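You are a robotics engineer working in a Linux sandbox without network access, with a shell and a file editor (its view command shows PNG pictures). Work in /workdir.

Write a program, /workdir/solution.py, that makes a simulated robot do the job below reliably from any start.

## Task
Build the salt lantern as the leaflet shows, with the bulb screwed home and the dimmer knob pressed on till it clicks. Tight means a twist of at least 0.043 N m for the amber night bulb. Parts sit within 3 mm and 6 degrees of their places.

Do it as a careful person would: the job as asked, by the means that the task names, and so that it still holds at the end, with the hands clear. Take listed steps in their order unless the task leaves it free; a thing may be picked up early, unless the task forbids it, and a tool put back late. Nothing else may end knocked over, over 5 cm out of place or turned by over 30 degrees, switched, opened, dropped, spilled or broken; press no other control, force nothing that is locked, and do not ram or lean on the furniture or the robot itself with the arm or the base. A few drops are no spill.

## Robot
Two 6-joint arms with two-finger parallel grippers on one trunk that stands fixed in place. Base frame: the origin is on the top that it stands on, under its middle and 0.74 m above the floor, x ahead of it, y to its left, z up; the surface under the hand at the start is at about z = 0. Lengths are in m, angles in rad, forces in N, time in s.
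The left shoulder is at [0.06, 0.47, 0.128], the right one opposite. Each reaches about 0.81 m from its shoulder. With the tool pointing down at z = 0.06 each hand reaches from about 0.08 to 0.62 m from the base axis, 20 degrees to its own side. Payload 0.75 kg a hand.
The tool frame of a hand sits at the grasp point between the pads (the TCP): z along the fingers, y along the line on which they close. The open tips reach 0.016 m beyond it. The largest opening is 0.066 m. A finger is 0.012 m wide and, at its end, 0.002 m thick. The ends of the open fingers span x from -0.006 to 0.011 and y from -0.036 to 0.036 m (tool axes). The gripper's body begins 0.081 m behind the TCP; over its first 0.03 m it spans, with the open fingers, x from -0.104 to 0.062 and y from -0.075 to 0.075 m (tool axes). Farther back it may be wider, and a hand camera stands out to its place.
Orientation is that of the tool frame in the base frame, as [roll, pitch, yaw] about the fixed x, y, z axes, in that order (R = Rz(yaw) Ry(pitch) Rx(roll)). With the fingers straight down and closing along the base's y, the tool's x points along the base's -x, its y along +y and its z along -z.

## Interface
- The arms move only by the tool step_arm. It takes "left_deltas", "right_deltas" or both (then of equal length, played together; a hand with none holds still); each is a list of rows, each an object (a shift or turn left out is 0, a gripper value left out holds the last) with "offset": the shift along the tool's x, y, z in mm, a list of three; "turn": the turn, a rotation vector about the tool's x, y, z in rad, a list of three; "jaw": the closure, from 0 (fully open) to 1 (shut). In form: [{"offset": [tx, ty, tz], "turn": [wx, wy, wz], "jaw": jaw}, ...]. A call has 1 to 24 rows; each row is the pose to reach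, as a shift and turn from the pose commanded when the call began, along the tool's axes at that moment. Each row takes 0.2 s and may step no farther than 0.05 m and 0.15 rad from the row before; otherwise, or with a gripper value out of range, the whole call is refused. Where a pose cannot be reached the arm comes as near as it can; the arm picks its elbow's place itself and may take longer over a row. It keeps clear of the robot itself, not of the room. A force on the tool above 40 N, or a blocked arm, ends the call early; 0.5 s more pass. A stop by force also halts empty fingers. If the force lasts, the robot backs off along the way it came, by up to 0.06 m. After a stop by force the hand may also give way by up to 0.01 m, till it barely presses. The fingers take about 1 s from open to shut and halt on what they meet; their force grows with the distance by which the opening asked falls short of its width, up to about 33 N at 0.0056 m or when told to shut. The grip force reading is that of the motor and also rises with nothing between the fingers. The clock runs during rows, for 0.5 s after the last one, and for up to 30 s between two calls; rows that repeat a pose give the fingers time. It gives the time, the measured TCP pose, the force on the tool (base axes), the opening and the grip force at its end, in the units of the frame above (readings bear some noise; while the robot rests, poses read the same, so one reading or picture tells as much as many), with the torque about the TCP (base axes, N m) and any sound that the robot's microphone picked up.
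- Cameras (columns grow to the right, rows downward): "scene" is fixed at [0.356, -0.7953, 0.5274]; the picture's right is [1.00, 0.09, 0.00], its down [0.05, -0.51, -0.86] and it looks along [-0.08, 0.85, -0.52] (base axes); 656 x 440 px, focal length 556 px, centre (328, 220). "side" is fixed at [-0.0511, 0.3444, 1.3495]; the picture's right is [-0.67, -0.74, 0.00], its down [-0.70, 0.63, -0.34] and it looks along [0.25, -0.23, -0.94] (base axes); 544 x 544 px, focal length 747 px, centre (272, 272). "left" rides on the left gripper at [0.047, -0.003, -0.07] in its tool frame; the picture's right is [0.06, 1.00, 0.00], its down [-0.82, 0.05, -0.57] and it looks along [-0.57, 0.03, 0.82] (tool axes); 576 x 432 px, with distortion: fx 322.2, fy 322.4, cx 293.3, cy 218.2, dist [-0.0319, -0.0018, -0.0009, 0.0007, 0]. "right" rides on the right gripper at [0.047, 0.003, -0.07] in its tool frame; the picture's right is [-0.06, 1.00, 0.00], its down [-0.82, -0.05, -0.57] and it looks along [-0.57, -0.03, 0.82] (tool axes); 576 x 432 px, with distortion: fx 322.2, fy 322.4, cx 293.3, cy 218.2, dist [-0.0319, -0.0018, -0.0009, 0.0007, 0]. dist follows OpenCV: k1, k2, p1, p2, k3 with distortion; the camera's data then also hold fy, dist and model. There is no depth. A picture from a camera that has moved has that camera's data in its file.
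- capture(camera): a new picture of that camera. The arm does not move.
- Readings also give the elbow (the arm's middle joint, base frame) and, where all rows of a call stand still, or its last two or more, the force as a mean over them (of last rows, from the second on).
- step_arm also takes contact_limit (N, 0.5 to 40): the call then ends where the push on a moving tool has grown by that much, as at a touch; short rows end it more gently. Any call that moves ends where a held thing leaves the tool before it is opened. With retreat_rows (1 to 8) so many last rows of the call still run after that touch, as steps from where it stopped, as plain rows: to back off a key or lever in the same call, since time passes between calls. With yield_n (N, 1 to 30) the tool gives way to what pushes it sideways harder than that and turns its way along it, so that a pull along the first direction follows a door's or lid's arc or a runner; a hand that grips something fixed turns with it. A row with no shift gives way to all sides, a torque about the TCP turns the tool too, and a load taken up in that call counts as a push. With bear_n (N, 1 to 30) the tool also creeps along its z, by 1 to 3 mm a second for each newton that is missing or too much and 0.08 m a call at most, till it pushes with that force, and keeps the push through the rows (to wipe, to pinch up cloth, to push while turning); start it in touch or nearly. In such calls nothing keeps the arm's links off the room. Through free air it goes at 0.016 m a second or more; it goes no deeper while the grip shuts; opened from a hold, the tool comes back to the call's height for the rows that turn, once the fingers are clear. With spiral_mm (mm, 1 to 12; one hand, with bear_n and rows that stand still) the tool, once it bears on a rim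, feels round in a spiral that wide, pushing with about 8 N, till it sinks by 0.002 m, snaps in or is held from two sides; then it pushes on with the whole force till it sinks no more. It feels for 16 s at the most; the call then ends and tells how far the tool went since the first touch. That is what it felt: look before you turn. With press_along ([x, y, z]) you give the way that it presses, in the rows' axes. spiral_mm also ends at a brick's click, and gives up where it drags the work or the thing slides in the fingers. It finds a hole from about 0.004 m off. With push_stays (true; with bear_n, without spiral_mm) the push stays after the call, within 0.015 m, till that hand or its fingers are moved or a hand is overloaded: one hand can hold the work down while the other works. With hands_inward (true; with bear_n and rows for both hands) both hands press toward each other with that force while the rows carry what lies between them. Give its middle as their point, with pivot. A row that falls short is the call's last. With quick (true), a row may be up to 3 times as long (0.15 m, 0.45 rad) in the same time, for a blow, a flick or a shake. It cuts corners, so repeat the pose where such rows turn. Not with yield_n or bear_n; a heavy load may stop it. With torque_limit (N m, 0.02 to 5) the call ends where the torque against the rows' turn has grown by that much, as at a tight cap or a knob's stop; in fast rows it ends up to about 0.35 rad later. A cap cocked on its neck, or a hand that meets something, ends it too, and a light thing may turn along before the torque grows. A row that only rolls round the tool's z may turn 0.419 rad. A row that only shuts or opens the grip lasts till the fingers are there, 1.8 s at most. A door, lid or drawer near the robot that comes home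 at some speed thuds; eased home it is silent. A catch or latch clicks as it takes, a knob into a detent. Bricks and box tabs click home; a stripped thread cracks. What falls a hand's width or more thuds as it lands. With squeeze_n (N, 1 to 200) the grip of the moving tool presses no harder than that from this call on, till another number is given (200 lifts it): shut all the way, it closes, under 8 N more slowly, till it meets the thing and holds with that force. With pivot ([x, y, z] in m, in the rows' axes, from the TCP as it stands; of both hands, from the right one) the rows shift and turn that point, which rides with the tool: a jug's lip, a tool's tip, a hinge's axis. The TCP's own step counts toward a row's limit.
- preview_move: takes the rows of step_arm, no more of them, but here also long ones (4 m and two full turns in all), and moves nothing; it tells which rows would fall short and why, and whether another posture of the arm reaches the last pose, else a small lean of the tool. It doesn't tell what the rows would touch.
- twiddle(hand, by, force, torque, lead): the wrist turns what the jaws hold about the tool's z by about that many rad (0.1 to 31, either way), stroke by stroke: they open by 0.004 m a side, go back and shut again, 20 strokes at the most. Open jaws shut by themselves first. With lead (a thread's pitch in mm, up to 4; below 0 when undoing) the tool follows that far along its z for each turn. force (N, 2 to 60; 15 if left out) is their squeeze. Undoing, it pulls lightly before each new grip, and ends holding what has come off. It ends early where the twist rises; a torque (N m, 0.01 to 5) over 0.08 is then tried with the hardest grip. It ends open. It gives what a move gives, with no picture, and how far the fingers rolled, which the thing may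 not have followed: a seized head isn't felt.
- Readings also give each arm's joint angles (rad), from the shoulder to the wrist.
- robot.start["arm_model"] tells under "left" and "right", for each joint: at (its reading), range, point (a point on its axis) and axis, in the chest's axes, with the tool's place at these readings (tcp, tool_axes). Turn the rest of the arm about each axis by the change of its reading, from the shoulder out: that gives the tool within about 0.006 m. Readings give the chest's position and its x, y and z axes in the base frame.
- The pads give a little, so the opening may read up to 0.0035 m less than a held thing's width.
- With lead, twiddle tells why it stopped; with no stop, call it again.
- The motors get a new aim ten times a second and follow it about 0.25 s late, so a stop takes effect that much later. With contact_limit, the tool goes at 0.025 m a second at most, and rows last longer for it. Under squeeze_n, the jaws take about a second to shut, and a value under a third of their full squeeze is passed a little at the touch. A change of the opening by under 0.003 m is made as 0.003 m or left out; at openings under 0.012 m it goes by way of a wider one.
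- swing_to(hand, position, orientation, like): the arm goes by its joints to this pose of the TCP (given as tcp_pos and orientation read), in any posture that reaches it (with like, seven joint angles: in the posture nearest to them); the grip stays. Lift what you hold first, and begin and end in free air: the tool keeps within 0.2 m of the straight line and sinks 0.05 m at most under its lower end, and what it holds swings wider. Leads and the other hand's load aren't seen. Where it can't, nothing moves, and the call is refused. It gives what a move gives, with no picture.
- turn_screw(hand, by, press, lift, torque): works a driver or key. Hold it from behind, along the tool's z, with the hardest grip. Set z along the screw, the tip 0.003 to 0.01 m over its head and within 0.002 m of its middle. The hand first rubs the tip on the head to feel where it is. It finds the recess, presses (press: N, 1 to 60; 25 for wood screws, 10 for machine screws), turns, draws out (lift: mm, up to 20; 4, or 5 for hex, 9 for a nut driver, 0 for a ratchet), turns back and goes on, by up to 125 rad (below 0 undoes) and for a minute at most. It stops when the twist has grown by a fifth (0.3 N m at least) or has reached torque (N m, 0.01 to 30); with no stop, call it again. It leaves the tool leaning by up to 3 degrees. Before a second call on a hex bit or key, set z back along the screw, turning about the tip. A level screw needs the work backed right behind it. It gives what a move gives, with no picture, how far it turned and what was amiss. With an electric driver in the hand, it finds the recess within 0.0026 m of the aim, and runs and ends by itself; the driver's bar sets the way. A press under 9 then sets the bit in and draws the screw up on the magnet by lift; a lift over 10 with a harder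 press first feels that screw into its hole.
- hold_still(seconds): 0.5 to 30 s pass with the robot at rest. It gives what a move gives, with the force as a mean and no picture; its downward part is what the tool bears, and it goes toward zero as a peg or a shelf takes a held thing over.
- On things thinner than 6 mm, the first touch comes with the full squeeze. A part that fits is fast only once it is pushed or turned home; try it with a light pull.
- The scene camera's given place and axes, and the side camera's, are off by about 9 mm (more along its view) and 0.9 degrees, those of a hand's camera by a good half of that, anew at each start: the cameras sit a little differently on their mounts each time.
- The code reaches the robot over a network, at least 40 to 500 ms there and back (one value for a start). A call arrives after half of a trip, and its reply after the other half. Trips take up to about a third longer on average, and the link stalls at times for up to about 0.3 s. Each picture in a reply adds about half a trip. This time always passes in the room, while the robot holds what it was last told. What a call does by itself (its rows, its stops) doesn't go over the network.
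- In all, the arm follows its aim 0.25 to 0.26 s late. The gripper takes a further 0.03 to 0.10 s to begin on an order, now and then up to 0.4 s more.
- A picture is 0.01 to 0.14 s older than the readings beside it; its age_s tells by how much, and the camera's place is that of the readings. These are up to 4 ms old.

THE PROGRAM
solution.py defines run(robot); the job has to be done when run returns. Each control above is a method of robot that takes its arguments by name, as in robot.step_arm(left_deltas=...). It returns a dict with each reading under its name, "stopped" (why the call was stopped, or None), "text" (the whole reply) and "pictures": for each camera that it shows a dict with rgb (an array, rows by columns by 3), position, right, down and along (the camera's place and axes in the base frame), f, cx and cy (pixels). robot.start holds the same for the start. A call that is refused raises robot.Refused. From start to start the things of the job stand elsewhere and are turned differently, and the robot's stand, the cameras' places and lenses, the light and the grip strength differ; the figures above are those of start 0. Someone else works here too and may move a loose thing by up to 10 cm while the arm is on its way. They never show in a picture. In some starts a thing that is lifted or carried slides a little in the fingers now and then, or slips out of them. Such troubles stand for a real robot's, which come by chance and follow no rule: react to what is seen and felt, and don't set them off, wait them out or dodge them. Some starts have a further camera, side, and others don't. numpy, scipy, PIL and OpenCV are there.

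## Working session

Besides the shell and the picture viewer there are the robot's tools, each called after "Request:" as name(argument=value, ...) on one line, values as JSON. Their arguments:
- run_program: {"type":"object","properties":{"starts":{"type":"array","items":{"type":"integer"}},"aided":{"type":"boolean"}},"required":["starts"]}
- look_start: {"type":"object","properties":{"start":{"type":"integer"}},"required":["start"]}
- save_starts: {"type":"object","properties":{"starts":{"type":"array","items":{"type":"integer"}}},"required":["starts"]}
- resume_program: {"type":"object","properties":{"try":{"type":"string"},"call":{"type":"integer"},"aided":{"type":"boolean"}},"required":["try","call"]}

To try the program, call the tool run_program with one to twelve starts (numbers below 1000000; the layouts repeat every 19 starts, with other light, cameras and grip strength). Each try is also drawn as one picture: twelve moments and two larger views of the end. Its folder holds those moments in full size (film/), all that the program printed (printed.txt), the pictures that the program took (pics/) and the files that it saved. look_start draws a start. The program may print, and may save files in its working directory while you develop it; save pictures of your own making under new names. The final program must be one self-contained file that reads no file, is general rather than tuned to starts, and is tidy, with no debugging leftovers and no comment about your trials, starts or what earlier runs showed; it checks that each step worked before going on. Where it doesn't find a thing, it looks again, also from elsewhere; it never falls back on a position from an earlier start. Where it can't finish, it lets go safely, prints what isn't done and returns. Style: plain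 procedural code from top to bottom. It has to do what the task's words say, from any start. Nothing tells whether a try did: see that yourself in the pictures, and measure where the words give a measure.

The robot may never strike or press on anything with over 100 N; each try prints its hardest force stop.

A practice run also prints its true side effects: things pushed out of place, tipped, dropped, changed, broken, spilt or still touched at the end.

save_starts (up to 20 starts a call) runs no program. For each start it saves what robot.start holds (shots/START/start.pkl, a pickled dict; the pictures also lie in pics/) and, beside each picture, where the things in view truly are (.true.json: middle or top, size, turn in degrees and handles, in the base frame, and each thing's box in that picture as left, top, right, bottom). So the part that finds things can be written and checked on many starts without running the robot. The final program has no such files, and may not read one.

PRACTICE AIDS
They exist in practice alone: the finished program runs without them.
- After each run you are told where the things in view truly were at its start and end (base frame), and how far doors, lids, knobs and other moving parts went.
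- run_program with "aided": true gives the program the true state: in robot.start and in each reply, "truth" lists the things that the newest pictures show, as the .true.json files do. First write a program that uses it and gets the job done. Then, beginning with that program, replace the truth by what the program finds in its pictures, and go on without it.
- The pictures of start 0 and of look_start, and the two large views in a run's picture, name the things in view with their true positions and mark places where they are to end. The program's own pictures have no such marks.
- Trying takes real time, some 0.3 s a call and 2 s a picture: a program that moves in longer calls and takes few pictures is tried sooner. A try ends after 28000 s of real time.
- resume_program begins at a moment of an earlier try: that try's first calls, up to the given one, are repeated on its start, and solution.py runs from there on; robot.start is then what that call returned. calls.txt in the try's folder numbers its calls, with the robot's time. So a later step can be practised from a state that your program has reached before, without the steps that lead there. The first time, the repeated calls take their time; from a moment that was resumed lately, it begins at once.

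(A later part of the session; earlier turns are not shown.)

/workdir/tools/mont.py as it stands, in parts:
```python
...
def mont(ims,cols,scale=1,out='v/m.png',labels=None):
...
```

```bash
cd /workdir; mkdir -p src; cat > src/a_math.py <<'E'
import numpy as np
import cv2
from scipy.spatial.transform import Rotation

MM = 0.001
DEG = np.pi / 180
UP = np.array([0.0, 0.0, 1.0])


# ---------------------------------------------------------------- poses (4 x 4 matrices)

def unit(v):
    v = np.asarray(v, float)
    return v / (np.linalg.norm(v, axis=-1, keepdims=True) + 1e-12)


def wrap(angle, period=2 * np.pi):
    return (angle + period / 2) % period - period / 2


def rot(vector):
    return cv2.Rodrigues(np.asarray(vector, float))[0]


def rotvec(matrix):
    return Rotation.from_matrix(matrix).as_rotvec()


def pose(position=(0, 0, 0), axes=None):
    out = np.eye(4)
    out[:3, 3] = position
    if axes is not None:
        out[:3, :3] = axes
    return out


def shift(x=0.0, y=0.0, z=0.0):
    return pose((x, y, z))


def turn(x=0.0, y=0.0, z=0.0):
    return pose(axes=rot((x, y, z)))


def flat(x, y, z, yaw=0.0):
    return pose((x, y, z), rot((0, 0, yaw)))


def inv(T):
    return pose(-T[:3, :3].T @ T[:3, 3], T[:3, :3].T)


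def apply(T, points):
    return np.asarray(points, float) @ T[:3, :3].T + T[:3, 3]


def nudge(six):
    return pose(six[:3], rot(six[3:]))


def six_of(T):
    return np.r_[T[:3, 3], rotvec(T[:3, :3])]


def yaw_of(T):
    return np.arctan2(T[1, 0], T[0, 0])


def lean_of(T):
    return np.arccos(np.clip(T[2, 2], -1, 1))


def blend(A, B, part):
    return A @ nudge(six_of(inv(A) @ B) * part)


E
cat > tools/data.py <<'E'
import pickle,numpy as np
def views(run,cams=('left','right')):
    L=pickle.load(open(run+'/log.pkl','rb'));last=None;out=[]
    for t,r in L:
        if 'left_tcp_pos' in r: last=r
        for c,p in r.get('pictures',{}).items():
            if c in cams: out.append(dict(cam=c,pic=p,read=last,truth=L[0][1].get('truth'),tag=t))
    return out
E
python3 - <<'E'
import sys;sys.path.insert(0,'tools')
from data import *;from mont import *
V=views('runs/004_start0')
print(len(V))
mont([v['pic']['rgb'][:,:,::-1].copy() for v in V[2:25]+V[43:]][:28],4,0.8,'v/m.png',list(range(2,25))+list(range(43,48)))
E
```

```text
48
```

View /workdir/v/m.png

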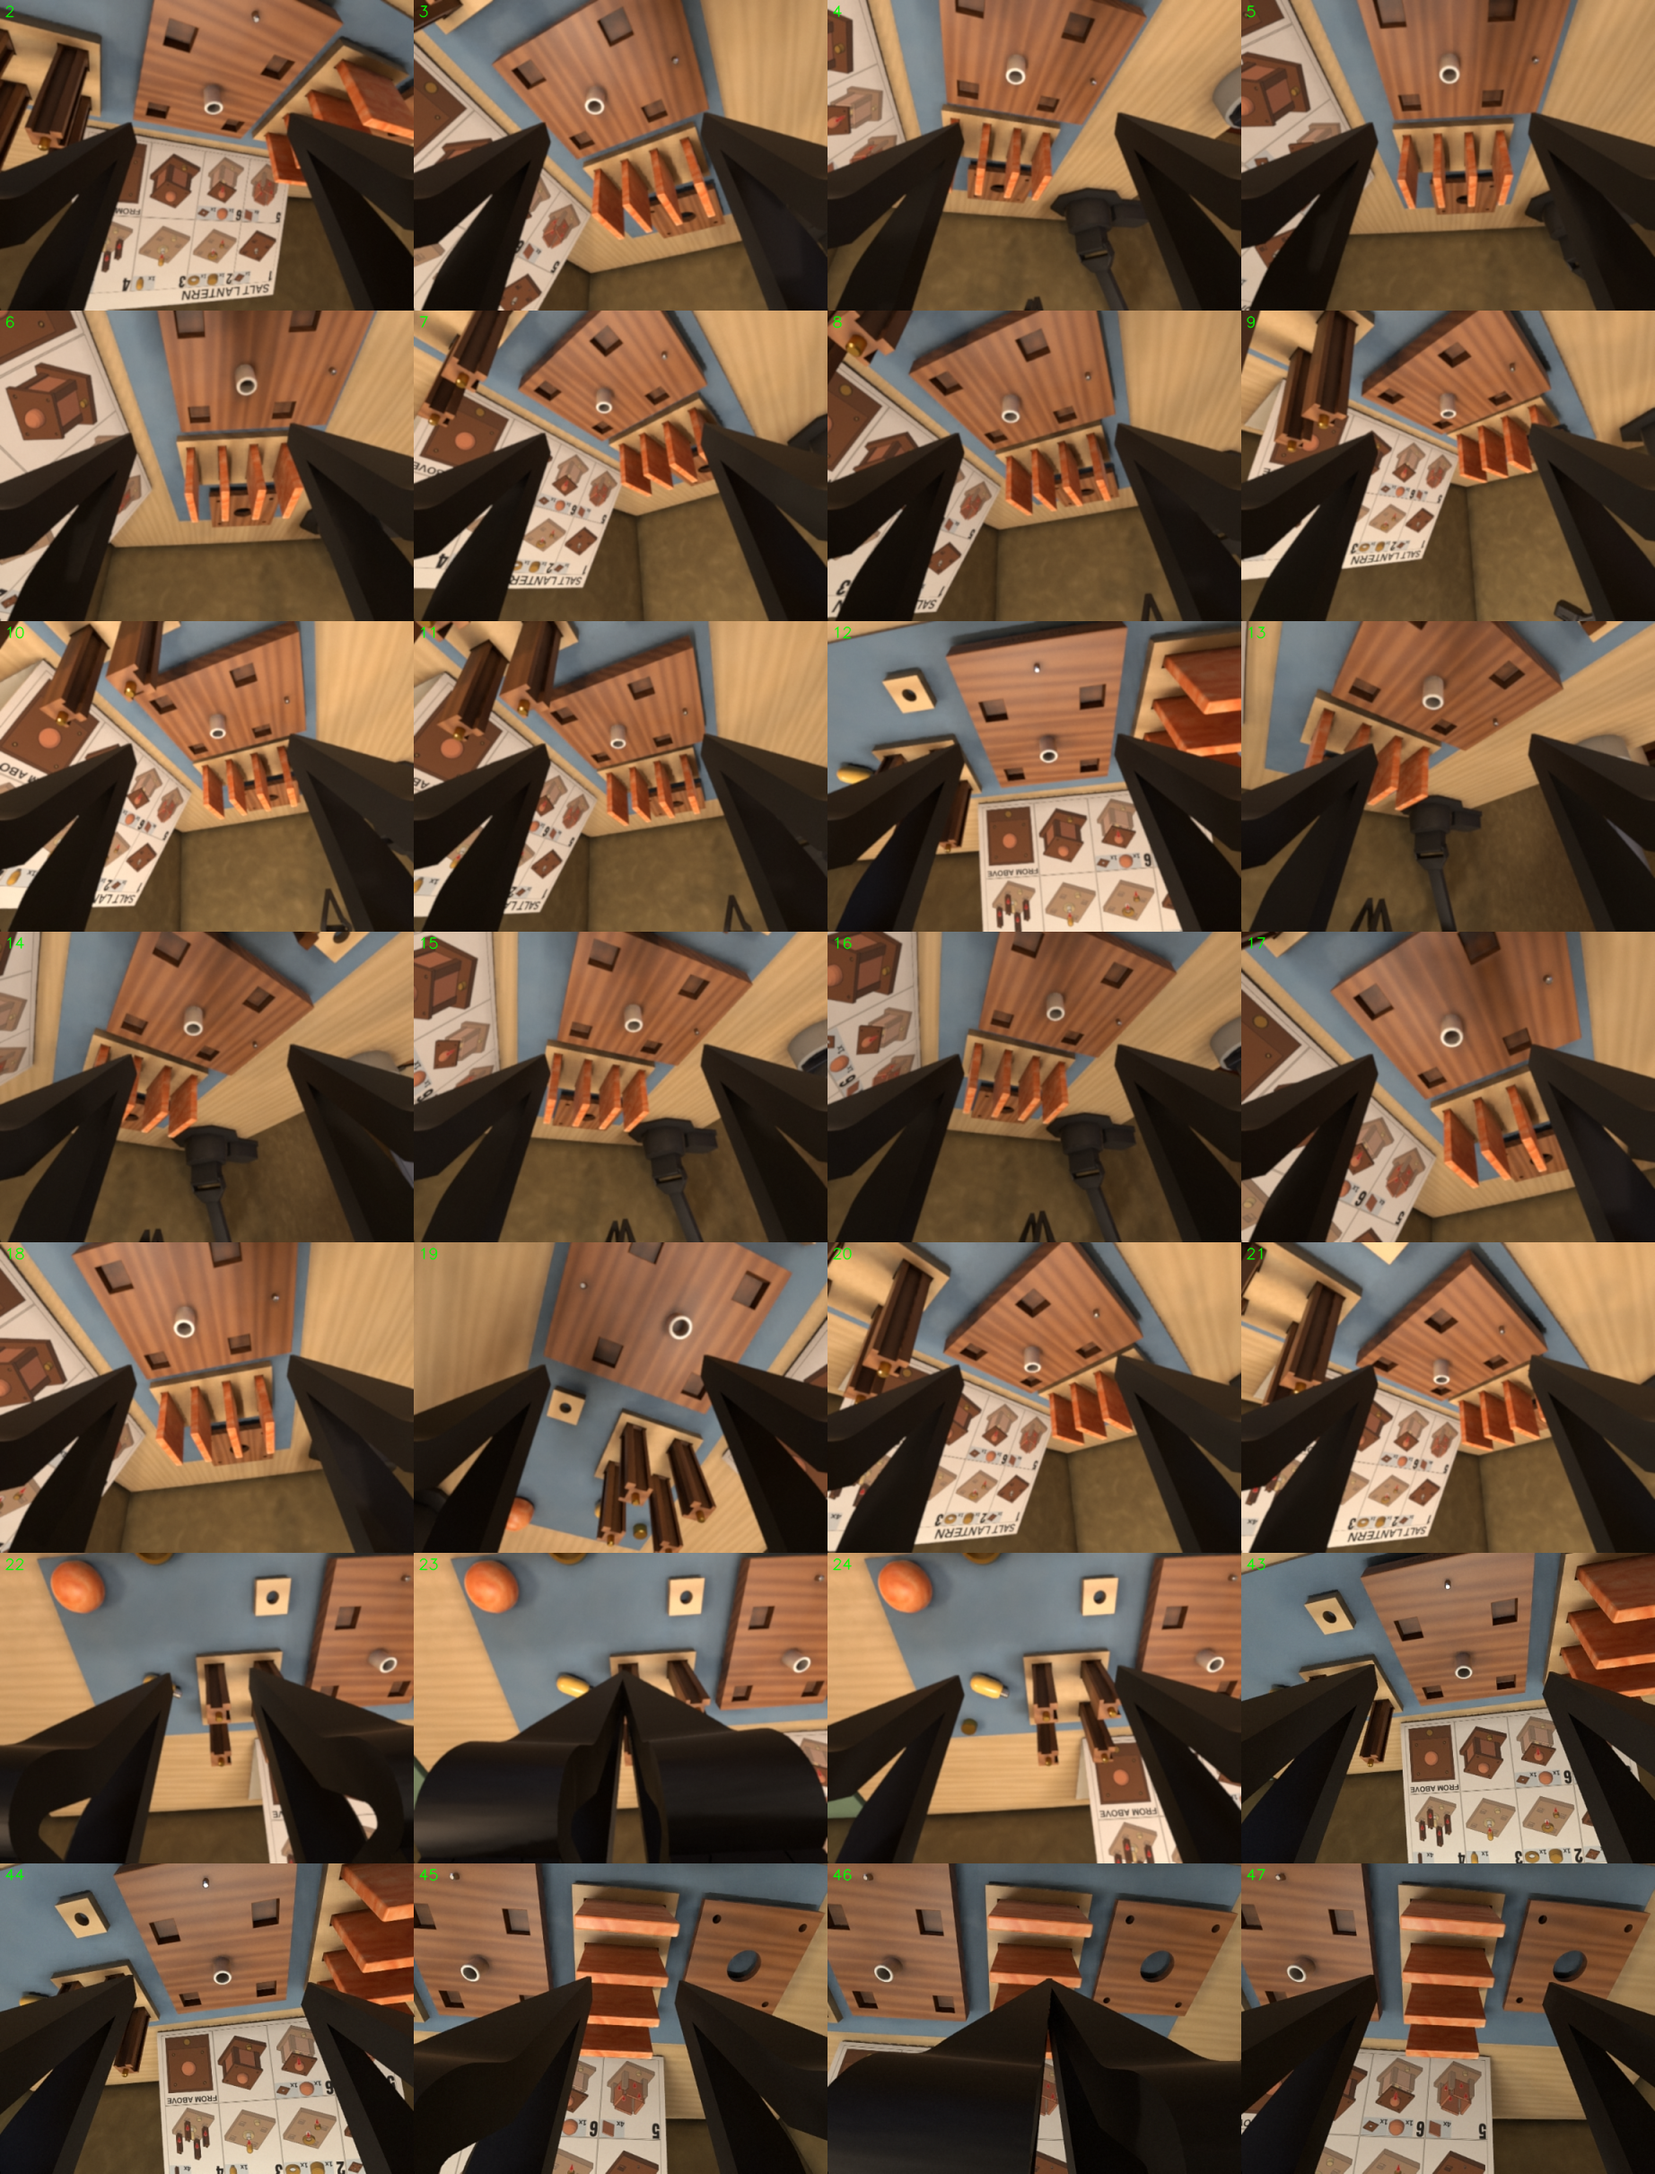

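```bash
cd /workdir; cat > src/b_edges.py <<'E'
# ---------------------------------------------------------------- shapes: edges to look for, solids that hide them

def edge(a, b, face, other, step=2.5 * MM):
    """Rows of point, tangent and the normals of the two faces that meet there."""
    a, b = np.asarray(a, float), np.asarray(b, float)
    count = int(np.clip(np.linalg.norm(b - a) / step + 0.37, 2, 40))
    part = (np.arange(count)[:, None] + 0.75) / (count + 0.5)
    return np.hstack([a + part * (b - a), np.tile(np.r_[unit(b - a), face, other], (count, 1))])


def rectangle(x, y, wide, deep):
    return [(x + sx * wide / 2, y + sy * deep / 2) for sx, sy in ((-1, -1), (1, -1), (1, 1), (-1, 1))]


def prism(outline, low, high, step=2.5 * MM, foot=True):
    """The edges of an upright prism whose outline runs anticlockwise."""
    ring = np.array([(x, y, 0.0) for x, y in outline])
    out = unit(np.cross(np.roll(ring, -1, 0) - ring, UP))
    rows = []
    for i, (a, b) in enumerate(zip(ring, np.roll(ring, -1, 0))):
        rows.append(edge(a + high * UP, b + high * UP, UP, out[i], step))
        if foot:
            rows.append(edge(a + low * UP, b + low * UP, -UP, out[i], step))
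        if np.cross(out[i - 1], out[i])[2] > 0:
            rows.append(edge(a + low * UP, a + high * UP, out[i - 1], out[i], 1.6 * step))
    return np.vstack(rows)


def pit(outline, z, step=2.5 * MM):
    """The rim of a hole with straight sides."""
    ring = np.array([(x, y, z) for x, y in outline])
    return np.vstack([edge(a, b, UP, UP, step) for a, b in zip(ring, np.roll(ring, -1, 0))])


def circle(x, y, z, radius, count, face=UP, wall=0):
    """A round edge between a level face and an outer (wall 1) or no wall (0)."""
    angle = (np.arange(count) + 0.5) * 2 * np.pi / count
    out = np.c_[np.cos(angle), np.sin(angle), np.zeros(count)]
    face = np.tile(face, (count, 1))
    return np.hstack([np.array([x, y, z]) + radius * out, np.cross(UP, out), face, out if wall else face])


def lathe(x, y, profile, step=2 * MM):
    """Rows of x, y, z, radius and slope of a turned surface given as (radius, z) from the foot up."""
    rows = []
    for (r0, z0), (r1, z1) in zip(profile, profile[1:]):
        count = max(1, int(np.hypot(r1 - r0, z1 - z0) / step + 0.37))
        for part in (np.arange(count) + 0.5) / count:
            rows.append((x, y, z0 + part * (z1 - z0), r0 + part * (r1 - r0), np.arctan2(r0 - r1, z1 - z0)))
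    return np.array(rows)


def block(x, y, wide, deep, low, high, round_=False):
    return (x, y, (low + high) / 2, wide / 2, deep / 2, (high - low) / 2, round_)


def rod(x, y, radius, low, high):
    return block(x, y, 2 * radius, 2 * radius, low, high, True)


def shape(edges, solids, turned=()):
    return {'edges': np.vstack(edges), 'solids': np.array(solids, float).reshape(-1, 7),
            'turned': np.vstack(turned) if len(turned) else np.zeros((0, 5))}


def outline_of(form, eye):
    """The points and tangents of a shape's edges and contours that face an eye, in the shape's axes."""
    rows = form['edges']
    ray = unit(eye - rows[:, :3])
    a, b = (ray * rows[:, 6:9]).sum(1), (ray * rows[:, 9:12]).sum(1)
    low, high = np.minimum(a, b), np.maximum(a, b)
    rows = rows[(high > 0.04) & ~((low > 0) & (low < 0.09))]
    points, tangents = [rows[:, :3]], [rows[:, 3:6]]
    rings = form['turned']
    if len(rings):
        to_eye = eye - rings[:, :3]
        radius, slope = rings[:, 3], rings[:, 4]
        cosine = (radius - to_eye[:, 2] * np.tan(slope)) / (np.hypot(to_eye[:, 0], to_eye[:, 1]) + 1e-9)
        ok = np.abs(cosine) < 0.999
        for side in (-1, 1):
            angle = np.arctan2(to_eye[ok, 1], to_eye[ok, 0]) + side * np.arccos(cosine[ok])
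            out = np.c_[np.cos(angle), np.sin(angle), np.zeros(ok.sum())]
            at = rings[ok, :3] + radius[ok, None] * out
            normal = out * np.cos(slope[ok, None]) + UP * np.sin(slope[ok, None])
            points.append(at)
            tangents.append(unit(np.cross(normal, eye - at)))
    return np.vstack(points), np.vstack(tangents)


def hidden_by(solids, points, eye, grow):
    """Which of the lines from the points to the eye cross one of the solids."""
    if not len(solids) or not len(points):
        return np.zeros(len(points), bool)
    start = points[:, None, :] - solids[None, :, :3]
    way = (eye - points)[:, None, :] + 1e-12
    half = np.maximum(solids[None, :, 3:6] + grow, 1e-5)
    t0, t1 = (-half - start) / way, (half - start) / way
    enter, leave = np.minimum(t0, t1).max(2), np.maximum(t0, t1).min(2)
    a = (way[..., :2] ** 2).sum(2)
    b = (way[..., :2] * start[..., :2]).sum(2)
    root = b * b - a * ((start[..., :2] ** 2).sum(2) - half[..., 0] ** 2)
    width = np.sqrt(np.maximum(root, 0))
    is_round = solids[None, :, 6] > 0
    enter = np.where(is_round, np.maximum(enter, (-b - width) / a), enter)
    leave = np.where(is_round, np.minimum(leave, (-b + width) / a), leave)
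    return (np.maximum(enter, 0) < np.minimum(leave, 1)).any(1)


# ---------------------------------------------------------------- pictures

def make_view(picture):
    rgb = np.asarray(picture['rgb'])
    image = cv2.GaussianBlur(rgb.astype(np.float32), (0, 0), 0.6)
    axes = np.column_stack([picture['right'], picture['down'], picture['along']]).astype(float)
    u, _, v = np.linalg.svd(axes)
    return {'rgb': rgb, 'image': image, 'given': pose(picture['position'], u @ v),
            'focal': np.array([picture['f'], picture.get('fy', picture['f'])], float),
            'centre': np.array([picture['cx'], picture['cy']], float) - 0.5,
            'dist': np.asarray(picture.get('dist', np.zeros(5)), float),
            'blind': np.zeros(rgb.shape[:2], np.uint8)}


def project(view, points):
    """Pixels of points given in the camera's axes."""
    xy = points[..., :2] / np.maximum(points[..., 2:], 1e-3)
    k1, k2, p1, p2, k3 = view['dist'][:5]
    x, y = xy[..., 0], xy[..., 1]
    r2 = np.minimum(x * x + y * y, 2.0)
    gain = 1 + r2 * (k1 + r2 * (k2 + r2 * k3))
    bent = np.stack([x * gain + 2 * p1 * x * y + p2 * (r2 + 2 * x * x),
                     y * gain + 2 * p2 * x * y + p1 * (r2 + 2 * y * y)], -1)
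    return bent * view['focal'] + view['centre']


def rays(view, pixels):
    """Directions, in the camera's axes and at depth one, of pixels."""
    pixels = np.asarray(pixels, float)
    out = np.concatenate([(pixels - view['centre']) / view['focal'], np.ones(pixels.shape[:-1] + (1,))], -1)
    for _ in range(4):
        out[..., :2] += (pixels - project(view, out)) / view['focal']
    return out


def on_level(view, camera, pixels, z):
    way = rays(view, pixels) @ camera[:3, :3].T
    return camera[:3, 3] + way * ((z - camera[2, 3]) / np.minimum(way[..., 2:], -1e-3))


def in_sight(view, pixels, border=4):
    high, wide = view['blind'].shape
    x, y = np.rint(np.clip(pixels[..., 0], -9, 9999)).astype(int), np.rint(np.clip(pixels[..., 1], -9, 9999)).astype(int)
    inside = (x >= border) & (x < wide - border) & (y >= border) & (y < high - border)
    return inside & (view['blind'][np.clip(y, 0, high - 1), np.clip(x, 0, wide - 1)] == 0)


def sample(image, pixels):
    grid = pixels.astype(np.float32).reshape(len(pixels), -1, 2)
    values = cv2.remap(image, grid[..., 0], grid[..., 1], cv2.INTER_LINEAR, borderMode=cv2.BORDER_REPLICATE)
    return values.reshape(pixels.shape[:-1] + image.shape[2:])


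def edge_peaks(view, pixels, normals, reach):
    """Across each expected edge: the offsets of the colour steps within reach, and how clear each is."""
    steps = np.arange(-reach - 2, reach + 3)
    along = np.c_[-normals[:, 1], normals[:, 0]]
    grid = (pixels[:, None, None] + steps[None, :, None, None] * normals[:, None, None]
            + np.array([-1.5, 0, 1.5])[None, None, :, None] * along[:, None, None])
    colours = sample(view['image'], grid)
    line = colours.mean(2)
    across = np.linalg.norm(line[:, 2:] - line[:, :-2], axis=2) / 2
    sideways = np.linalg.norm(colours[:, 1:-1, 2] - colours[:, 1:-1, 0], axis=2) / 3
    before, here, after = across[:, :-2], across[:, 1:-1], across[:, 2:]
    offsets = steps[2:-2] + np.clip(0.5 * (before - after) / np.minimum(before - 2 * here + after, -1e-6), -0.5, 0.5)
    contrast = np.maximum(here - 1.2, 0) / (line[:, 2:-2].mean(2) + 40)
    clear = contrast ** 2 / (contrast ** 2 + 0.04 ** 2) * np.exp(-(sideways[:, 1:-1] / (0.5 * here + 0.5)) ** 2)
    clear = clear * ((here >= before) & (here > after))
    best = np.argsort(-clear, axis=1)[:, :5]
    return np.take_along_axis(offsets, best, 1), np.take_along_axis(clear, best, 1)


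# ---------------------------------------------------------------- fitting shapes to pictures
# A scene maps names to frames. A frame has a pose 'at' in its parent's axes, an expected pose 'guess',
# the doubt of that guess along and about its own axes (0 holds it), and perhaps a shape.

def frame(at, doubt=0.0, form=None, parent=None, use=1.0):
    return {'at': at.copy(), 'guess': at.copy(), 'doubt': np.zeros(6) + doubt, 'form': form,
            'parent': parent, 'use': use}


def doubt_of(across, along, lean, spin):
    """A doubt from millimetres across and along z, and degrees of lean and of spin about z."""
    return np.array([across * MM, across * MM, along * MM, lean * DEG, lean * DEG, spin * DEG])


def chain(scene, name):
    return [] if name is None else [name] + chain(scene, scene[name]['parent'])


def world_of(scene, name):
    return np.eye(4) if name is None else world_of(scene, scene[name]['parent']) @ scene[name]['at']


def visible_edges(scene, camera_name, view, names=None):
    """For each shape in use: its unhidden edge points (own axes), their pixels and normals in the picture."""
    camera = world_of(scene, camera_name)
    things = {n: inv(camera) @ world_of(scene, n) for n, f in scene.items() if f['form'] is not None}
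    found = {}
    for name, T in things.items():
        if (not scene[name]['use']) if names is None else name not in names:
            continue
        points, tangents = outline_of(scene[name]['form'], inv(T)[:3, 3])
        seen = apply(T, points)
        pixels = project(view, seen)
        way = project(view, apply(T, points + tangents * 1e-4)) - pixels
        keep = (seen[:, 2] > 0.02) & in_sight(view, pixels)
        keep &= np.linalg.norm(way, axis=1) * seen[:, 2] / view['focal'][0] > 0.12e-4
        for other, U in things.items():
            back = inv(U)
            keep[keep] = ~hidden_by(scene[other]['form']['solids'], apply(back, seen[keep]), back[:3, 3],
                                    -0.3 * MM if other == name else scene[other].get('halo', -0.1 * MM))
        if keep.any():
            way = unit(way[keep])
            found[name] = (points[keep], pixels[keep], np.c_[way[:, 1], -way[:, 0]])
    return found


def match(scene, views, reach):
    pairs = []
    for camera_name, view in views.items():
        for name, (points, pixels, normals) in visible_edges(scene, camera_name, view).items():
            offsets, clear = edge_peaks(view, pixels, normals, reach)
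            pairs.append({'camera': camera_name, 'name': name, 'points': points, 'normals': normals,
                          'steps': (pixels * normals).sum(1)[:, None] + offsets, 'clear': clear})
    return pairs


def misfit(scene, views, pair, blur):
    """Per edge point: how far the likeliest colour step lies from it, and the belief in that step."""
    camera = world_of(scene, pair['camera'])
    spots = apply(world_of(scene, pair['name']), pair['points'])
    seen = apply(inv(camera), spots)
    gaps = pair['steps'] - (project(views[pair['camera']], seen) * pair['normals']).sum(1)[:, None]
    odds = pair['clear'] * np.exp(-0.5 * (gaps / blur) ** 2)
    total = odds.sum(1)
    return (odds * gaps).sum(1) / (total + 1e-9), total / (total + 0.15), spots, seen, camera


def fit(scene, views, reaches=(8, 4, 3)):
    """Moves the doubted frames till their shapes' edges lie on the colour steps of the pictures.
    Leaves in each frame its 'support' (the share of its edge points that found a step), the 'count' of
    these points and the 'spread' (covariance) that is left."""
    free = [n for n, f in scene.items() if f['doubt'].any()]
    slot = {n: slice(6 * i, 6 * i + 6) for i, n in enumerate(free)}
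    stiffness = np.concatenate([1 / np.maximum(scene[n]['doubt'], 1e-7) ** 2 for n in free] + [np.zeros(0)])
    normal, pairs = np.diag(stiffness), []
    for reach in reaches:
        pairs = match(scene, views, reach)
        for blur in np.geomspace(reach / 2, max(0.8, reach / 5), 4) if free else ():
            normal = np.diag(stiffness)
            pull = -stiffness * np.concatenate([six_of(inv(scene[n]['guess']) @ scene[n]['at']) for n in free])
            frames = {n: world_of(scene, n) for n in free}
            for pair in pairs:
                gap, belief, spots, seen, camera = misfit(scene, views, pair, blur)
                slope = pair['normals'] * views[pair['camera']]['focal'] / seen[:, 2:]
                slope = np.c_[slope, -(slope * seen[:, :2]).sum(1) / seen[:, 2]] @ camera[:3, :3].T
                rows = np.zeros((len(gap), len(stiffness)))
                for sign, end in ((1, pair['name']), (-1, pair['camera'])):
                    for n in chain(scene, end):
                        if n in slot:
                            R, origin = frames[n][:3, :3], frames[n][:3, 3]
                            rows[:, slot[n]] += sign * np.hstack([slope @ R, np.cross(spots - origin, slope) @ R])
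                weight = belief * scene[pair['name']]['use'] / (0.7 + 0.5 * blur) ** 2
                normal += rows.T @ (rows * weight[:, None])
                pull += rows.T @ (weight * gap)
            step = np.linalg.solve(normal, pull)
            for n in free:
                scene[n]['at'] = scene[n]['at'] @ nudge(step[slot[n]])
    spread = np.linalg.inv(normal) if free else None
    for name, f in scene.items():
        beliefs = [misfit(scene, views, p, 0.9)[1] for p in pairs if name in (p['name'], p['camera'])]
        beliefs = np.concatenate(beliefs + [np.zeros(0)])
        f['count'] = len(beliefs)
        f['support'] = float((beliefs > 0.5).mean()) if len(beliefs) else 0.0
        f['spread'] = spread[slot[name], slot[name]] if name in slot else np.zeros((6, 6))


def edge_maps(view, slack):
    """For eight directions, a picture of how clear an edge of that direction lies within slack pixels."""
    key = ('maps', slack)
    if key not in view:
        smooth = cv2.GaussianBlur(view['image'], (0, 0), 0.8)
        dx, dy = cv2.Sobel(smooth, cv2.CV_32F, 1, 0) / 8, cv2.Sobel(smooth, cv2.CV_32F, 0, 1) / 8
        xx, yy, xy = (dx * dx).sum(2), (dy * dy).sum(2), (dx * dy).sum(2)
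        contrast = np.maximum(np.sqrt(xx + yy) - 1, 0) / (smooth.mean(2) + 40)
        clear = contrast ** 2 / (contrast ** 2 + 0.05 ** 2) * (view['blind'] == 0)
        angle = 0.5 * np.arctan2(2 * xy, xx - yy)
        maps = []
        for k in range(8):
            layer = (clear * np.exp(-(wrap(angle - k * np.pi / 8, np.pi) / 0.3) ** 2)).astype(np.float32)
            layer = cv2.dilate(layer, np.ones((slack | 1, slack | 1), np.uint8))
            layer = cv2.GaussianBlur(layer, (0, 0), 0.4 * slack)
            layer -= cv2.blur(layer, (8 * slack + 15, 8 * slack + 15))
            layer[view['blind'] > 0] = 0
            maps.append(np.pad(layer[1:-1, 1:-1], 1))
        view[key] = np.array(maps)
    return view[key]


def edge_score(view, pixels, normals, slack):
    """The mean clearness of edges at the pixels, over the last axis of points."""
    maps = edge_maps(view, slack)
    bins = np.rint(np.arctan2(normals[..., 1], normals[..., 0]) / (np.pi / 8)).astype(int) % 8
    x = np.clip(pixels[..., 0] + 0.5, 0, maps.shape[2] - 1).astype(int)
    y = np.clip(pixels[..., 1] + 0.5, 0, maps.shape[1] - 1).astype(int)
    return maps[bins, y, x].mean(-1)


def best_few(scores, places, apart, count):
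    """The indices of the highest scores whose places lie apart."""
    scores, picks = scores.astype(float), []
    while len(picks) < count and np.isfinite(scores.max()):
        picks.append(int(scores.argmax()))
        scores[np.linalg.norm(places - places[picks[-1]], axis=1) < apart] = -np.inf
    return picks


def camera_guesses(scene, camera_name, view, span, roll, count=3):
    """Turns of a camera, by up to span pixels and roll, that lay the scene's edges on those of its picture."""
    found = visible_edges(scene, camera_name, view)
    if not found:
        return [np.eye(4)]
    pixels, normals = (np.vstack([f[i] for f in found.values()]) for i in (1, 2))
    every = max(1, len(pixels) // 260)
    ways, normals = rays(view, pixels[::every]), normals[::every]
    steps = np.arange(-span, span + 1, 3) / view['focal'][0]
    rolls = np.linspace(-roll, roll, 2 * int(roll / (1.2 * DEG)) + 1)
    turns = np.stack(np.meshgrid(steps, steps, rolls), -1).reshape(-1, 3)
    scores = np.concatenate([edge_score(view, project(view, ways @ Rotation.from_rotvec(part).as_matrix()), normals, 3)
                             for part in np.array_split(turns, len(turns) // 1000 + 1)])
    return [turn(*turns[i]) for i in best_few(scores, turns * (1, 1, 0.4), 7 / view['focal'][0], count)]


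E
cat > tools/dbg.py <<'E'
import numpy as np,cv2
def draw(M,scene,cam,view,scale=2,all_=False):
    a=cv2.resize(np.ascontiguousarray(view['rgb'][:,:,::-1]),None,fx=scale,fy=scale,interpolation=cv2.INTER_CUBIC)
    a=(255*(a/255.)**0.8).astype(np.uint8)
    for p in M.match(scene,{cam:view},3):
        gap,bel,spots,seen,_=M.misfit(scene,{cam:view},p,0.9)
        px=(M.project(view,seen)+0.5)*scale-0.5
        for (x,y),b in zip(px,bel):
            cv2.circle(a,(int(x*8),int(y*8)),int(8*0.55*scale),(0,255,0) if b>0.5 else (255,0,255),-1,cv2.LINE_AA,3)
    return a
def rectify(M,view,cam,T,x0,x1,y0,y1,z,ppm=4,grid=10):
    xs=np.arange(x0,x1,1/ppm)+0.5/ppm;ys=np.arange(y1,y0,-1/ppm)-0.5/ppm
    X,Y=np.meshgrid(xs,ys);P=np.stack([X/1000,Y/1000,np.full_like(X,z)],-1)
    px=M.project(view,M.apply(M.inv(cam)@T,P)).astype(np.float32)
    a=cv2.remap(np.ascontiguousarray(view['rgb'][:,:,::-1]),px[...,0],px[...,1],cv2.INTER_CUBIC)
    a=(255*(a/255.)**0.8).astype(np.uint8)
    if grid:
        b=a.copy()
        for x in np.arange(np.ceil(x0/grid)*grid,x1,grid):
            i=int((x-x0)*ppm);b[:,i]=(0,255,255) if x==0 else (255,255,0)
            if x%(2*grid)==0: cv2.putText(a,f'{x:.0f}',(i+1,a.shape[0]-3),0,0.35,(255,255,255),1); cv2.putText(b,f'{x:.0f}',(i+1,a.shape[0]-3),0,0.35,(255,255,255),1)
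        for y in np.arange(np.floor(y0/grid+1)*grid,y1,grid):
            i=int((y1-y)*ppm);b[i]=(0,255,255) if y==0 else (255,255,0)
            if y%(2*grid)==0: cv2.putText(a,f'{y:.0f}',(1,i-1),0,0.35,(255,255,255),1);cv2.putText(b,f'{y:.0f}',(1,i-1),0,0.35,(255,255,255),1)
        a=cv2.addWeighted(a,0.65,b,0.35,0)
    return a
E
cat > tools/lib.py <<'E'
import glob,types,sys
def load(files=None):
    M=types.ModuleType('M')
    for f in files or sorted(glob.glob('/workdir/src/[a-z]_*.py')):
        exec(compile(open(f).read(),f,'exec'),M.__dict__)
    return M
E
cat > tools/g1.py <<'E'
import sys;sys.path.insert(0,'tools')
from data import *;from mont import *;from dbg import *;import lib,time
M=lib.load();globals().update({k:v for k,v in M.__dict__.items() if k[0]!='_'})
V=views('runs/004_start0')
plinth=shape([prism(rectangle(0,0,.164,.2),0,.028,4*MM,False)],[block(0,0,.164,.2,0,.028)])
tile=shape([prism(rectangle(0,0,.09,.012),0,.1,4*MM,False)],[block(0,0,.09,.012,0,.1)])
post=shape([prism(rectangle(0,0,.026,.026),0,.116,4*MM,False)],[block(0,0,.026,.026,0,.116)])
roof=shape([prism(rectangle(0,0,.146,.146),0,.012,4*MM,False)],[block(0,0,.146,.146,0,.012)])
mat=shape([prism(rectangle(0,0,.84,.28),0,.006,4*MM,False)],[block(0,0,.84,.28,0,.006)])
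ims=[];R=[]
for i in (12,24,47):
    v=V[i];view=make_view(v['pic'])
    view['blind']=cv2.dilate(cv2.morphologyEx((view['image'].max(2)<45).astype(np.uint8),cv2.MORPH_OPEN,np.ones((15,15))),np.ones((9,9)))
    sc={'cam':frame(view['given'],doubt_of(15,15,5,5))}
    for k,t in enumerate(v['truth']):
        f={'lantern plinth':plinth,'salt tile':tile,'grooved post':post,'lantern roof':roof,'project board':mat}.get(t['name'])
        if f: sc[t['name']+str(k)]=frame(flat(*t['centre'][:2],t['foot_top_z'][0],t['yaw']*DEG),0,f,use=0 if f is post else 1)
    t0=time.time();best=None
    for g in camera_guesses(sc,'cam',view,36,5*DEG,5):
        sc['cam']['at']=view['given']@g
        fit(sc,{'cam':view},(12,8,4,3))
        if best is None or sc['cam']['support']>best[0]: best=(sc['cam']['support'],sc['cam']['at'])
    sc['cam']['at']=best[1]
    print(i,best[0],six_of(inv(view['given'])@best[1])*[1e3,1e3,1e3,57,57,57],time.time()-t0)
    ims.append(draw(M,sc,'cam',view,1.1))
    R.append((view,best[1]))
mont(ims,3,1,'v/a.png')
B=flat(.35,.026,0,0)
mont([rectify(M,*R[0],flat(.332,.027,0,-90*DEG),-90,90,-110,110,.034,3.5),rectify(M,*R[1],B,-140,120,-280,-80,.021,3.5),rectify(M,*R[2],B,-120,120,100,260,.021,3.5),rectify(M,*R[2],B,-100,100,250,420,.032,3.5)],2,1,'v/b.png')
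E
python3 tools/g1.py
```

```text
12 0.7043795620437956 [19.61458665  9.76011057  0.5756918   4.46736596 -2.78635909 -1.26076757] 0.38851451873779297
24 0.6777777777777778 [24.7429849  23.729864   18.10577936  0.07467707 -1.64461758 -0.88545585] 0.19538640975952148
47 0.9194915254237288 [-4.80707201 -1.52738238  7.22980186 -0.67237733  1.73819763 -0.13532702] 0.5192337036132812
```

View /workdir/v/a.png

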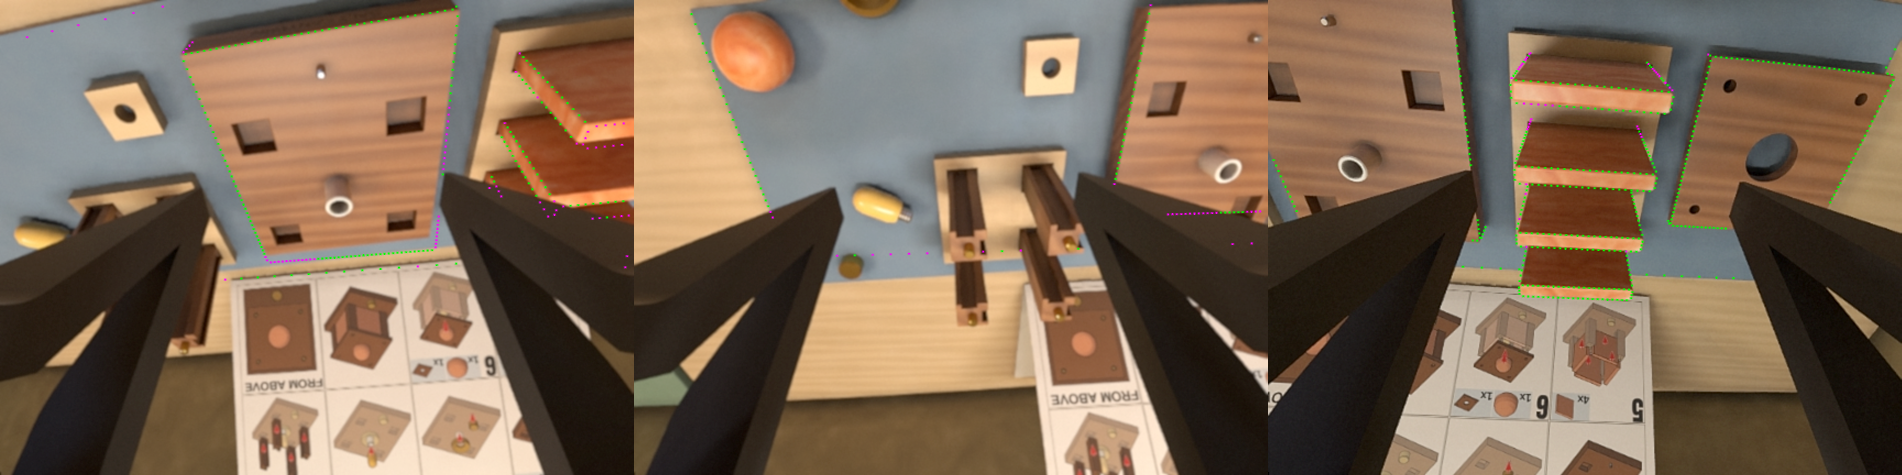

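View /workdir/v/b.png

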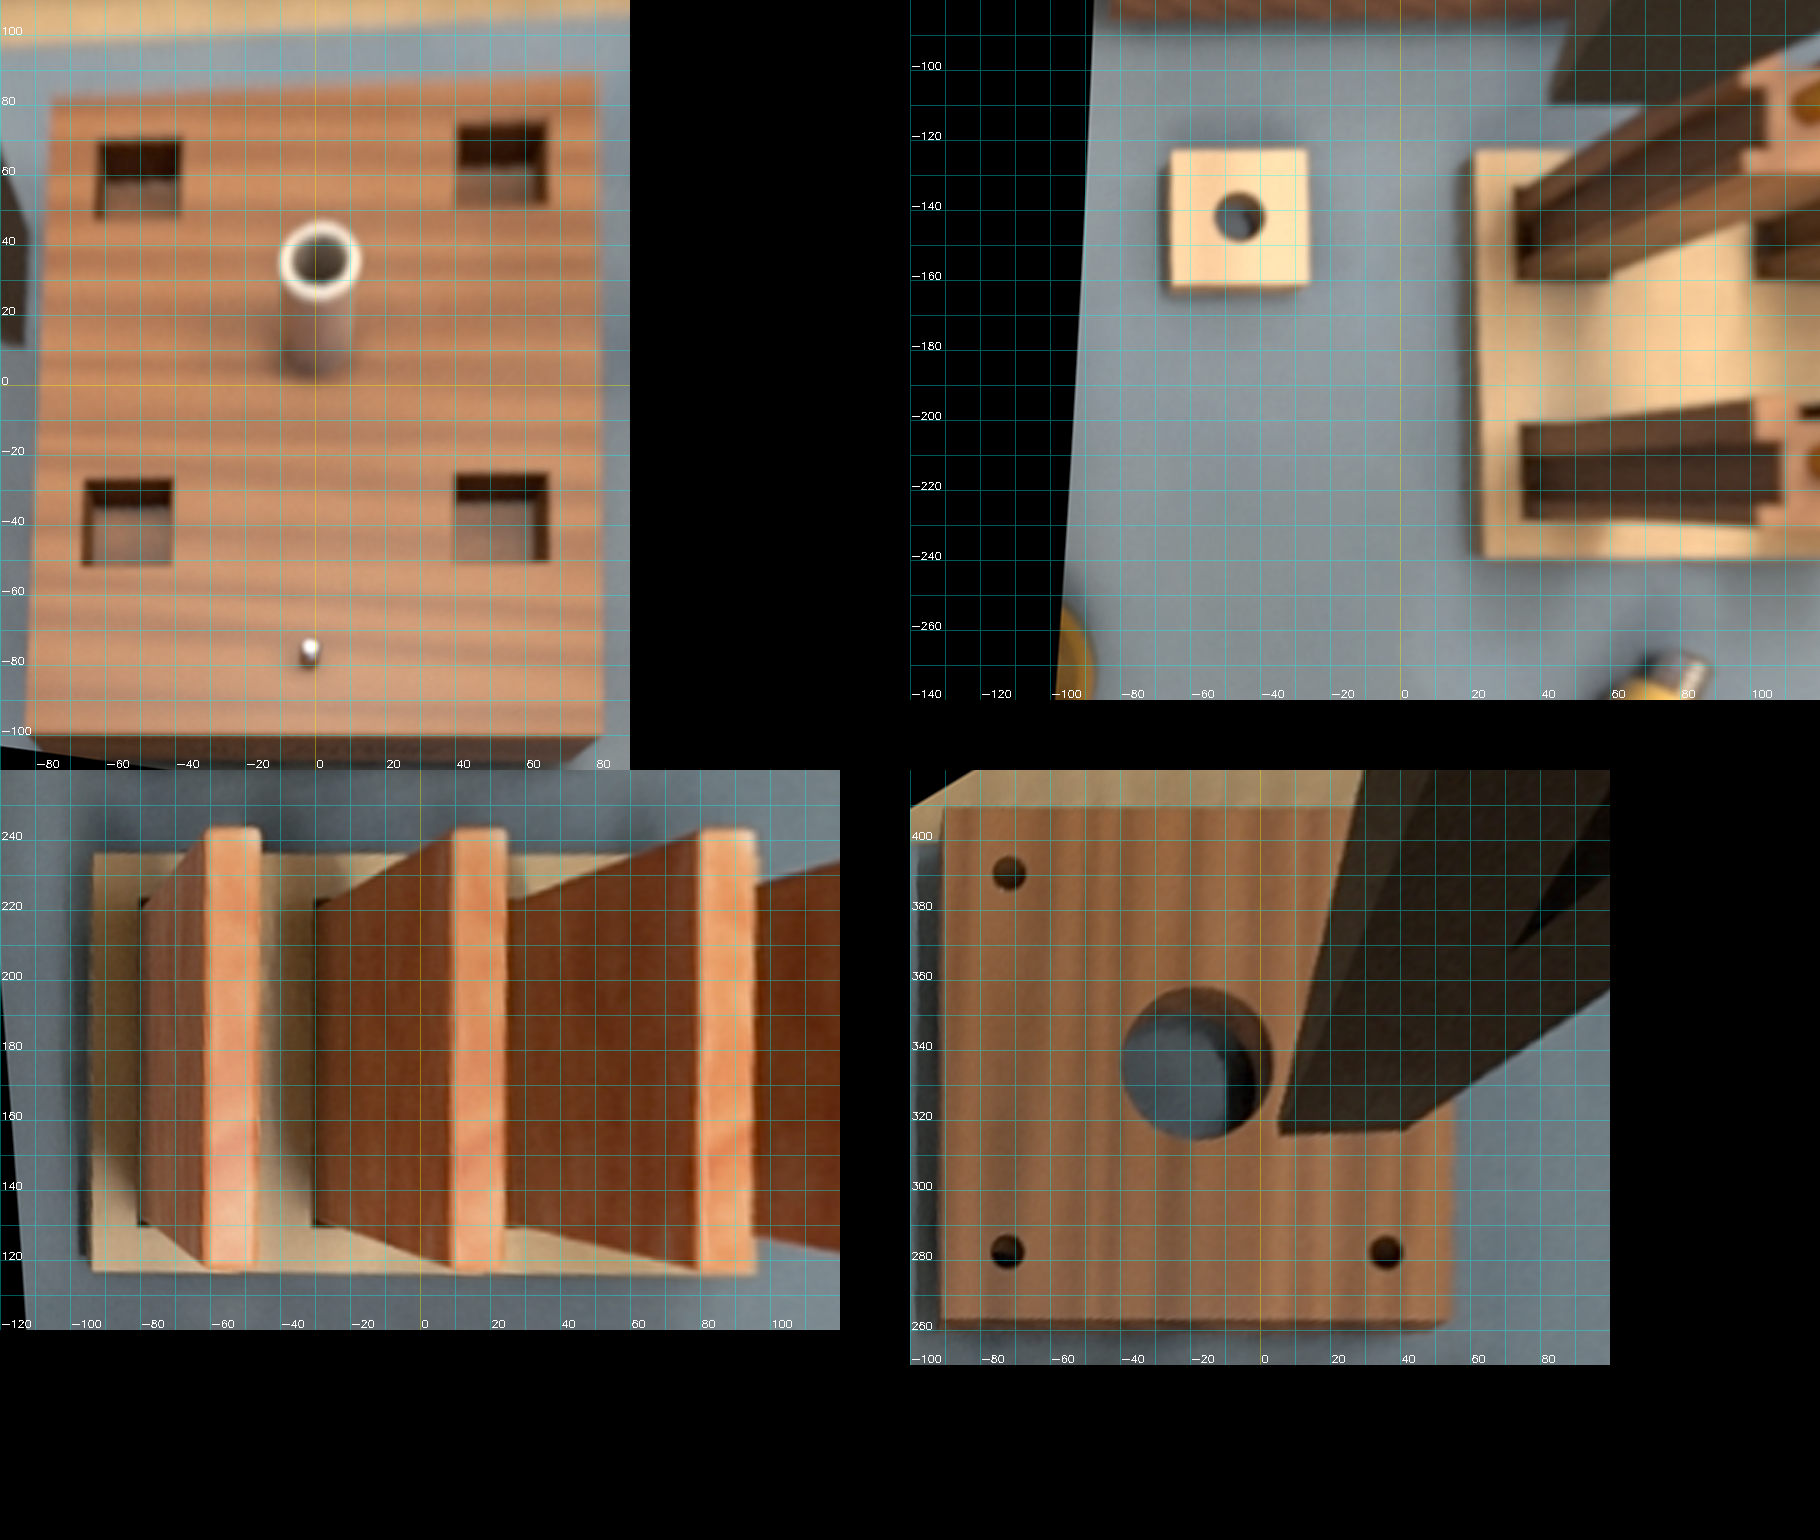

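```bash
cd /workdir; cat > tools/geo.py <<'E'
import sys;sys.path.insert(0,'tools')
from data import *;from mont import *;from dbg import *;import lib,time,pickle
M=lib.load(['src/a_math.py','src/b_edges.py']);globals().update({k:v for k,v in M.__dict__.items() if k[0]!='_'})
np.set_printoptions(precision=2,suppress=True,linewidth=160)
G0=dict(pw=164,pb=82,pf=118,hs=53,hw=27.5,sy=97,sr=3,sh=8,so=10.5,si=7.2,soh=28,ph=28,
 rx=49,ry=-185,rw=104,rd=104,rh=21,rhw=27.5,rs=35,stx=-85,sty=-130,stw=40,sth=21,sthr=7.3,
 tx=1,ty=176,tw=190,td=120,th=21,slw=14,sll=92,
 roh=54,ror=4.7,roc=21.7,roW=146,
 poH=116,poW=26,g0=-5,g1=9,gd=5,pin=1.5,pinr=3.5,pinh=10,tL=90,tT=12,tH=100,mw=280,ml=840)
def models(G):
    g=type('g',(),{k:v*MM for k,v in G.items()})
    C=[(1,1),(-1,1),(-1,-1),(1,-1)]
    cy=(g.pb-g.pf)/2
    plinth=shape([prism(rectangle(0,cy,g.pw,g.pb+g.pf),-g.ph,0,4.1*MM,False)]+[pit(rectangle(a*g.hs,b*g.hs,g.hw,g.hw),0,2.6*MM) for a,b in C]+
        [circle(0,0,g.soh,g.so,20,wall=1),circle(0,0,g.soh,g.si,16),circle(0,-g.sy,g.sh,g.sr,8,wall=1)],
        [block(0,cy,g.pw,g.pb+g.pf,-g.ph,0),rod(0,0,g.so,0,g.soh),rod(0,-g.sy,g.sr,0,g.sh)],[lathe(0,0,[(g.so,0),(g.so,g.soh)],3*MM),lathe(0,-g.sy,[(g.sr,0),(g.sr,g.sh)],2.2*MM)])
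    board=shape([pit(rectangle(0,0,g.mw,g.ml),.006),prism(rectangle(g.rx,g.ry,g.rw,g.rd),.006,g.rh,4.1*MM,False),prism(rectangle(g.stx,g.sty,g.stw,g.stw),.006,g.sth,3.1*MM,False),circle(g.stx,g.sty,g.sth,g.sthr,12),
        prism(rectangle(g.tx,g.ty,g.tw,g.td),.006,g.th,4.1*MM,False)]+[pit(rectangle(g.rx+a*g.rs,g.ry+b*g.rs,g.rhw,g.rhw),g.rh,4*MM) for a,b in C],
        [block(g.rx,g.ry,g.rw,g.rd,0,g.rh),block(g.stx,g.sty,g.stw,g.stw,0,g.sth),block(g.tx,g.ty,g.tw,g.td,0,g.th)])
    w=g.poW/2
    out=[(-w,-w),(w,-w),(w,w),(g.g1,w),(g.g1,w-g.gd),(g.g0,w-g.gd),(g.g0,w),(-w,w),(-w,-g.g0),(-w+g.gd,-g.g0),(-w+g.gd,-g.g1),(-w,-g.g1)]
    post=shape([prism(out,0,g.poH,2.7*MM,False),circle(g.pin,-g.pin,g.poH+g.pinh,g.pinr,10,wall=1)],
        [block(g.gd/2,-g.gd/2,2*w-g.gd,2*w-g.gd,0,g.poH),block((-w+g.g0)/2,(w-g.g0)/2,w+g.g0,w+g.g0,0,g.poH),block((w+g.g1)/2,0,w-g.g1,2*w,0,g.poH),block(0,-(w+g.g1)/2,2*w,w-g.g1,0,g.poH),rod(g.pin,-g.pin,g.pinr,g.poH,g.poH+g.pinh)],
        [lathe(g.pin,-g.pin,[(g.pinr,g.poH),(g.pinr,g.poH+g.pinh)],2.6*MM)])
    tile=shape([prism(rectangle(0,0,g.tT,g.tL),0,g.tH,3.1*MM,False)],[block(0,0,g.tT,g.tL,0,g.tH)])
    roof=shape([prism(rectangle(0,0,g.roW,g.roW),0,.012,4.1*MM,False),circle(0,0,.012,g.roc,30)]+[circle(a*g.roh,b*g.roh,.012,g.ror,10) for a,b in C],[block(0,0,g.roW,g.roW,0,.012)])
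    return dict(plinth=plinth,board=board,post=post,tile=tile,roof=roof)
def world(truth,F):
    sc={}
    for k,t in enumerate(truth):
        n=t['name'].split()[-1];x,y,_=t['centre'];z=t['foot_top_z'][0];a=t['yaw']*DEG
        if n not in F: continue
        T=flat(x,y,z,a)@shift(0,.018,.028) if n=='plinth' else flat(x,y,z,a+np.pi/2)
        sc[n+str(k)]=frame(T,0,F[n]);sc[n+str(k)]['kind']=n
    return sc
def blind(view):
    view['blind']=cv2.dilate(cv2.morphologyEx((view['image'].max(2)<42).astype(np.uint8),cv2.MORPH_OPEN,np.ones((17,17))),np.ones((11,11)))
def locate(sc,view):
    sc['cam']=frame(view['given'],doubt_of(12,12,5,5));best=None
    for g in camera_guesses(sc,'cam',view,42,6*DEG,6):
        sc['cam']['at']=view['given']@g
        fit(sc,{'cam':view},(12,8,4,3))
        s=sc['cam']['support']
        if best is None or s>best[0]: best=(s,sc['cam']['at'])
    sc['cam']['at']=best[1];return best
if __name__=='__main__':
    F=models(G0);V=views('runs/004_start0');ims=[];R=[]
    for i in (12,24,47,19,2,9):
        v=V[i];view=make_view(v['pic']);blind(view);sc=world(v['truth'],F)
        best=locate(sc,view)
        print(i,best[0],six_of(inv(view['given'])@best[1])*[1e3,1e3,1e3,57,57,57])
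        ims.append(draw(M,sc,'cam',view,1.1));R.append((view,best[1]))
    mont(ims,3,1,'v/a.png')
    B=flat(.35,.026,0,0)
    mont([rectify(M,*R[0],flat(.35,.027,0,-90*DEG),-90,90,-125,95,.034,3),rectify(M,*R[1],B,-140,120,-280,-80,.021,3),rectify(M,*R[3],B,-10,110,-250,-120,.122,5)],3,1,'v/b.png')
E
python3 tools/geo.py
```

```text
12 0.6767676767676768 [ 0.44  0.61 -6.58  1.45  0.59  1.35]
24 0.6919786096256685 [ 0.91 -2.35 -7.04  0.32  0.83  1.31]
47 0.8942420681551116 [-5.18 -1.36  7.12 -0.64  1.78 -0.12]
19 0.7309145880574452 [-0.09 -2.04 -7.88  1.33 -0.63  0.43]
2 0.744322960470984 [ 2.17  1.19 -6.61  0.69  0.35  1.96]
9 0.7583274273564847 [ 3.23  0.8  -4.89 -0.74 -0.2   2.02]
```

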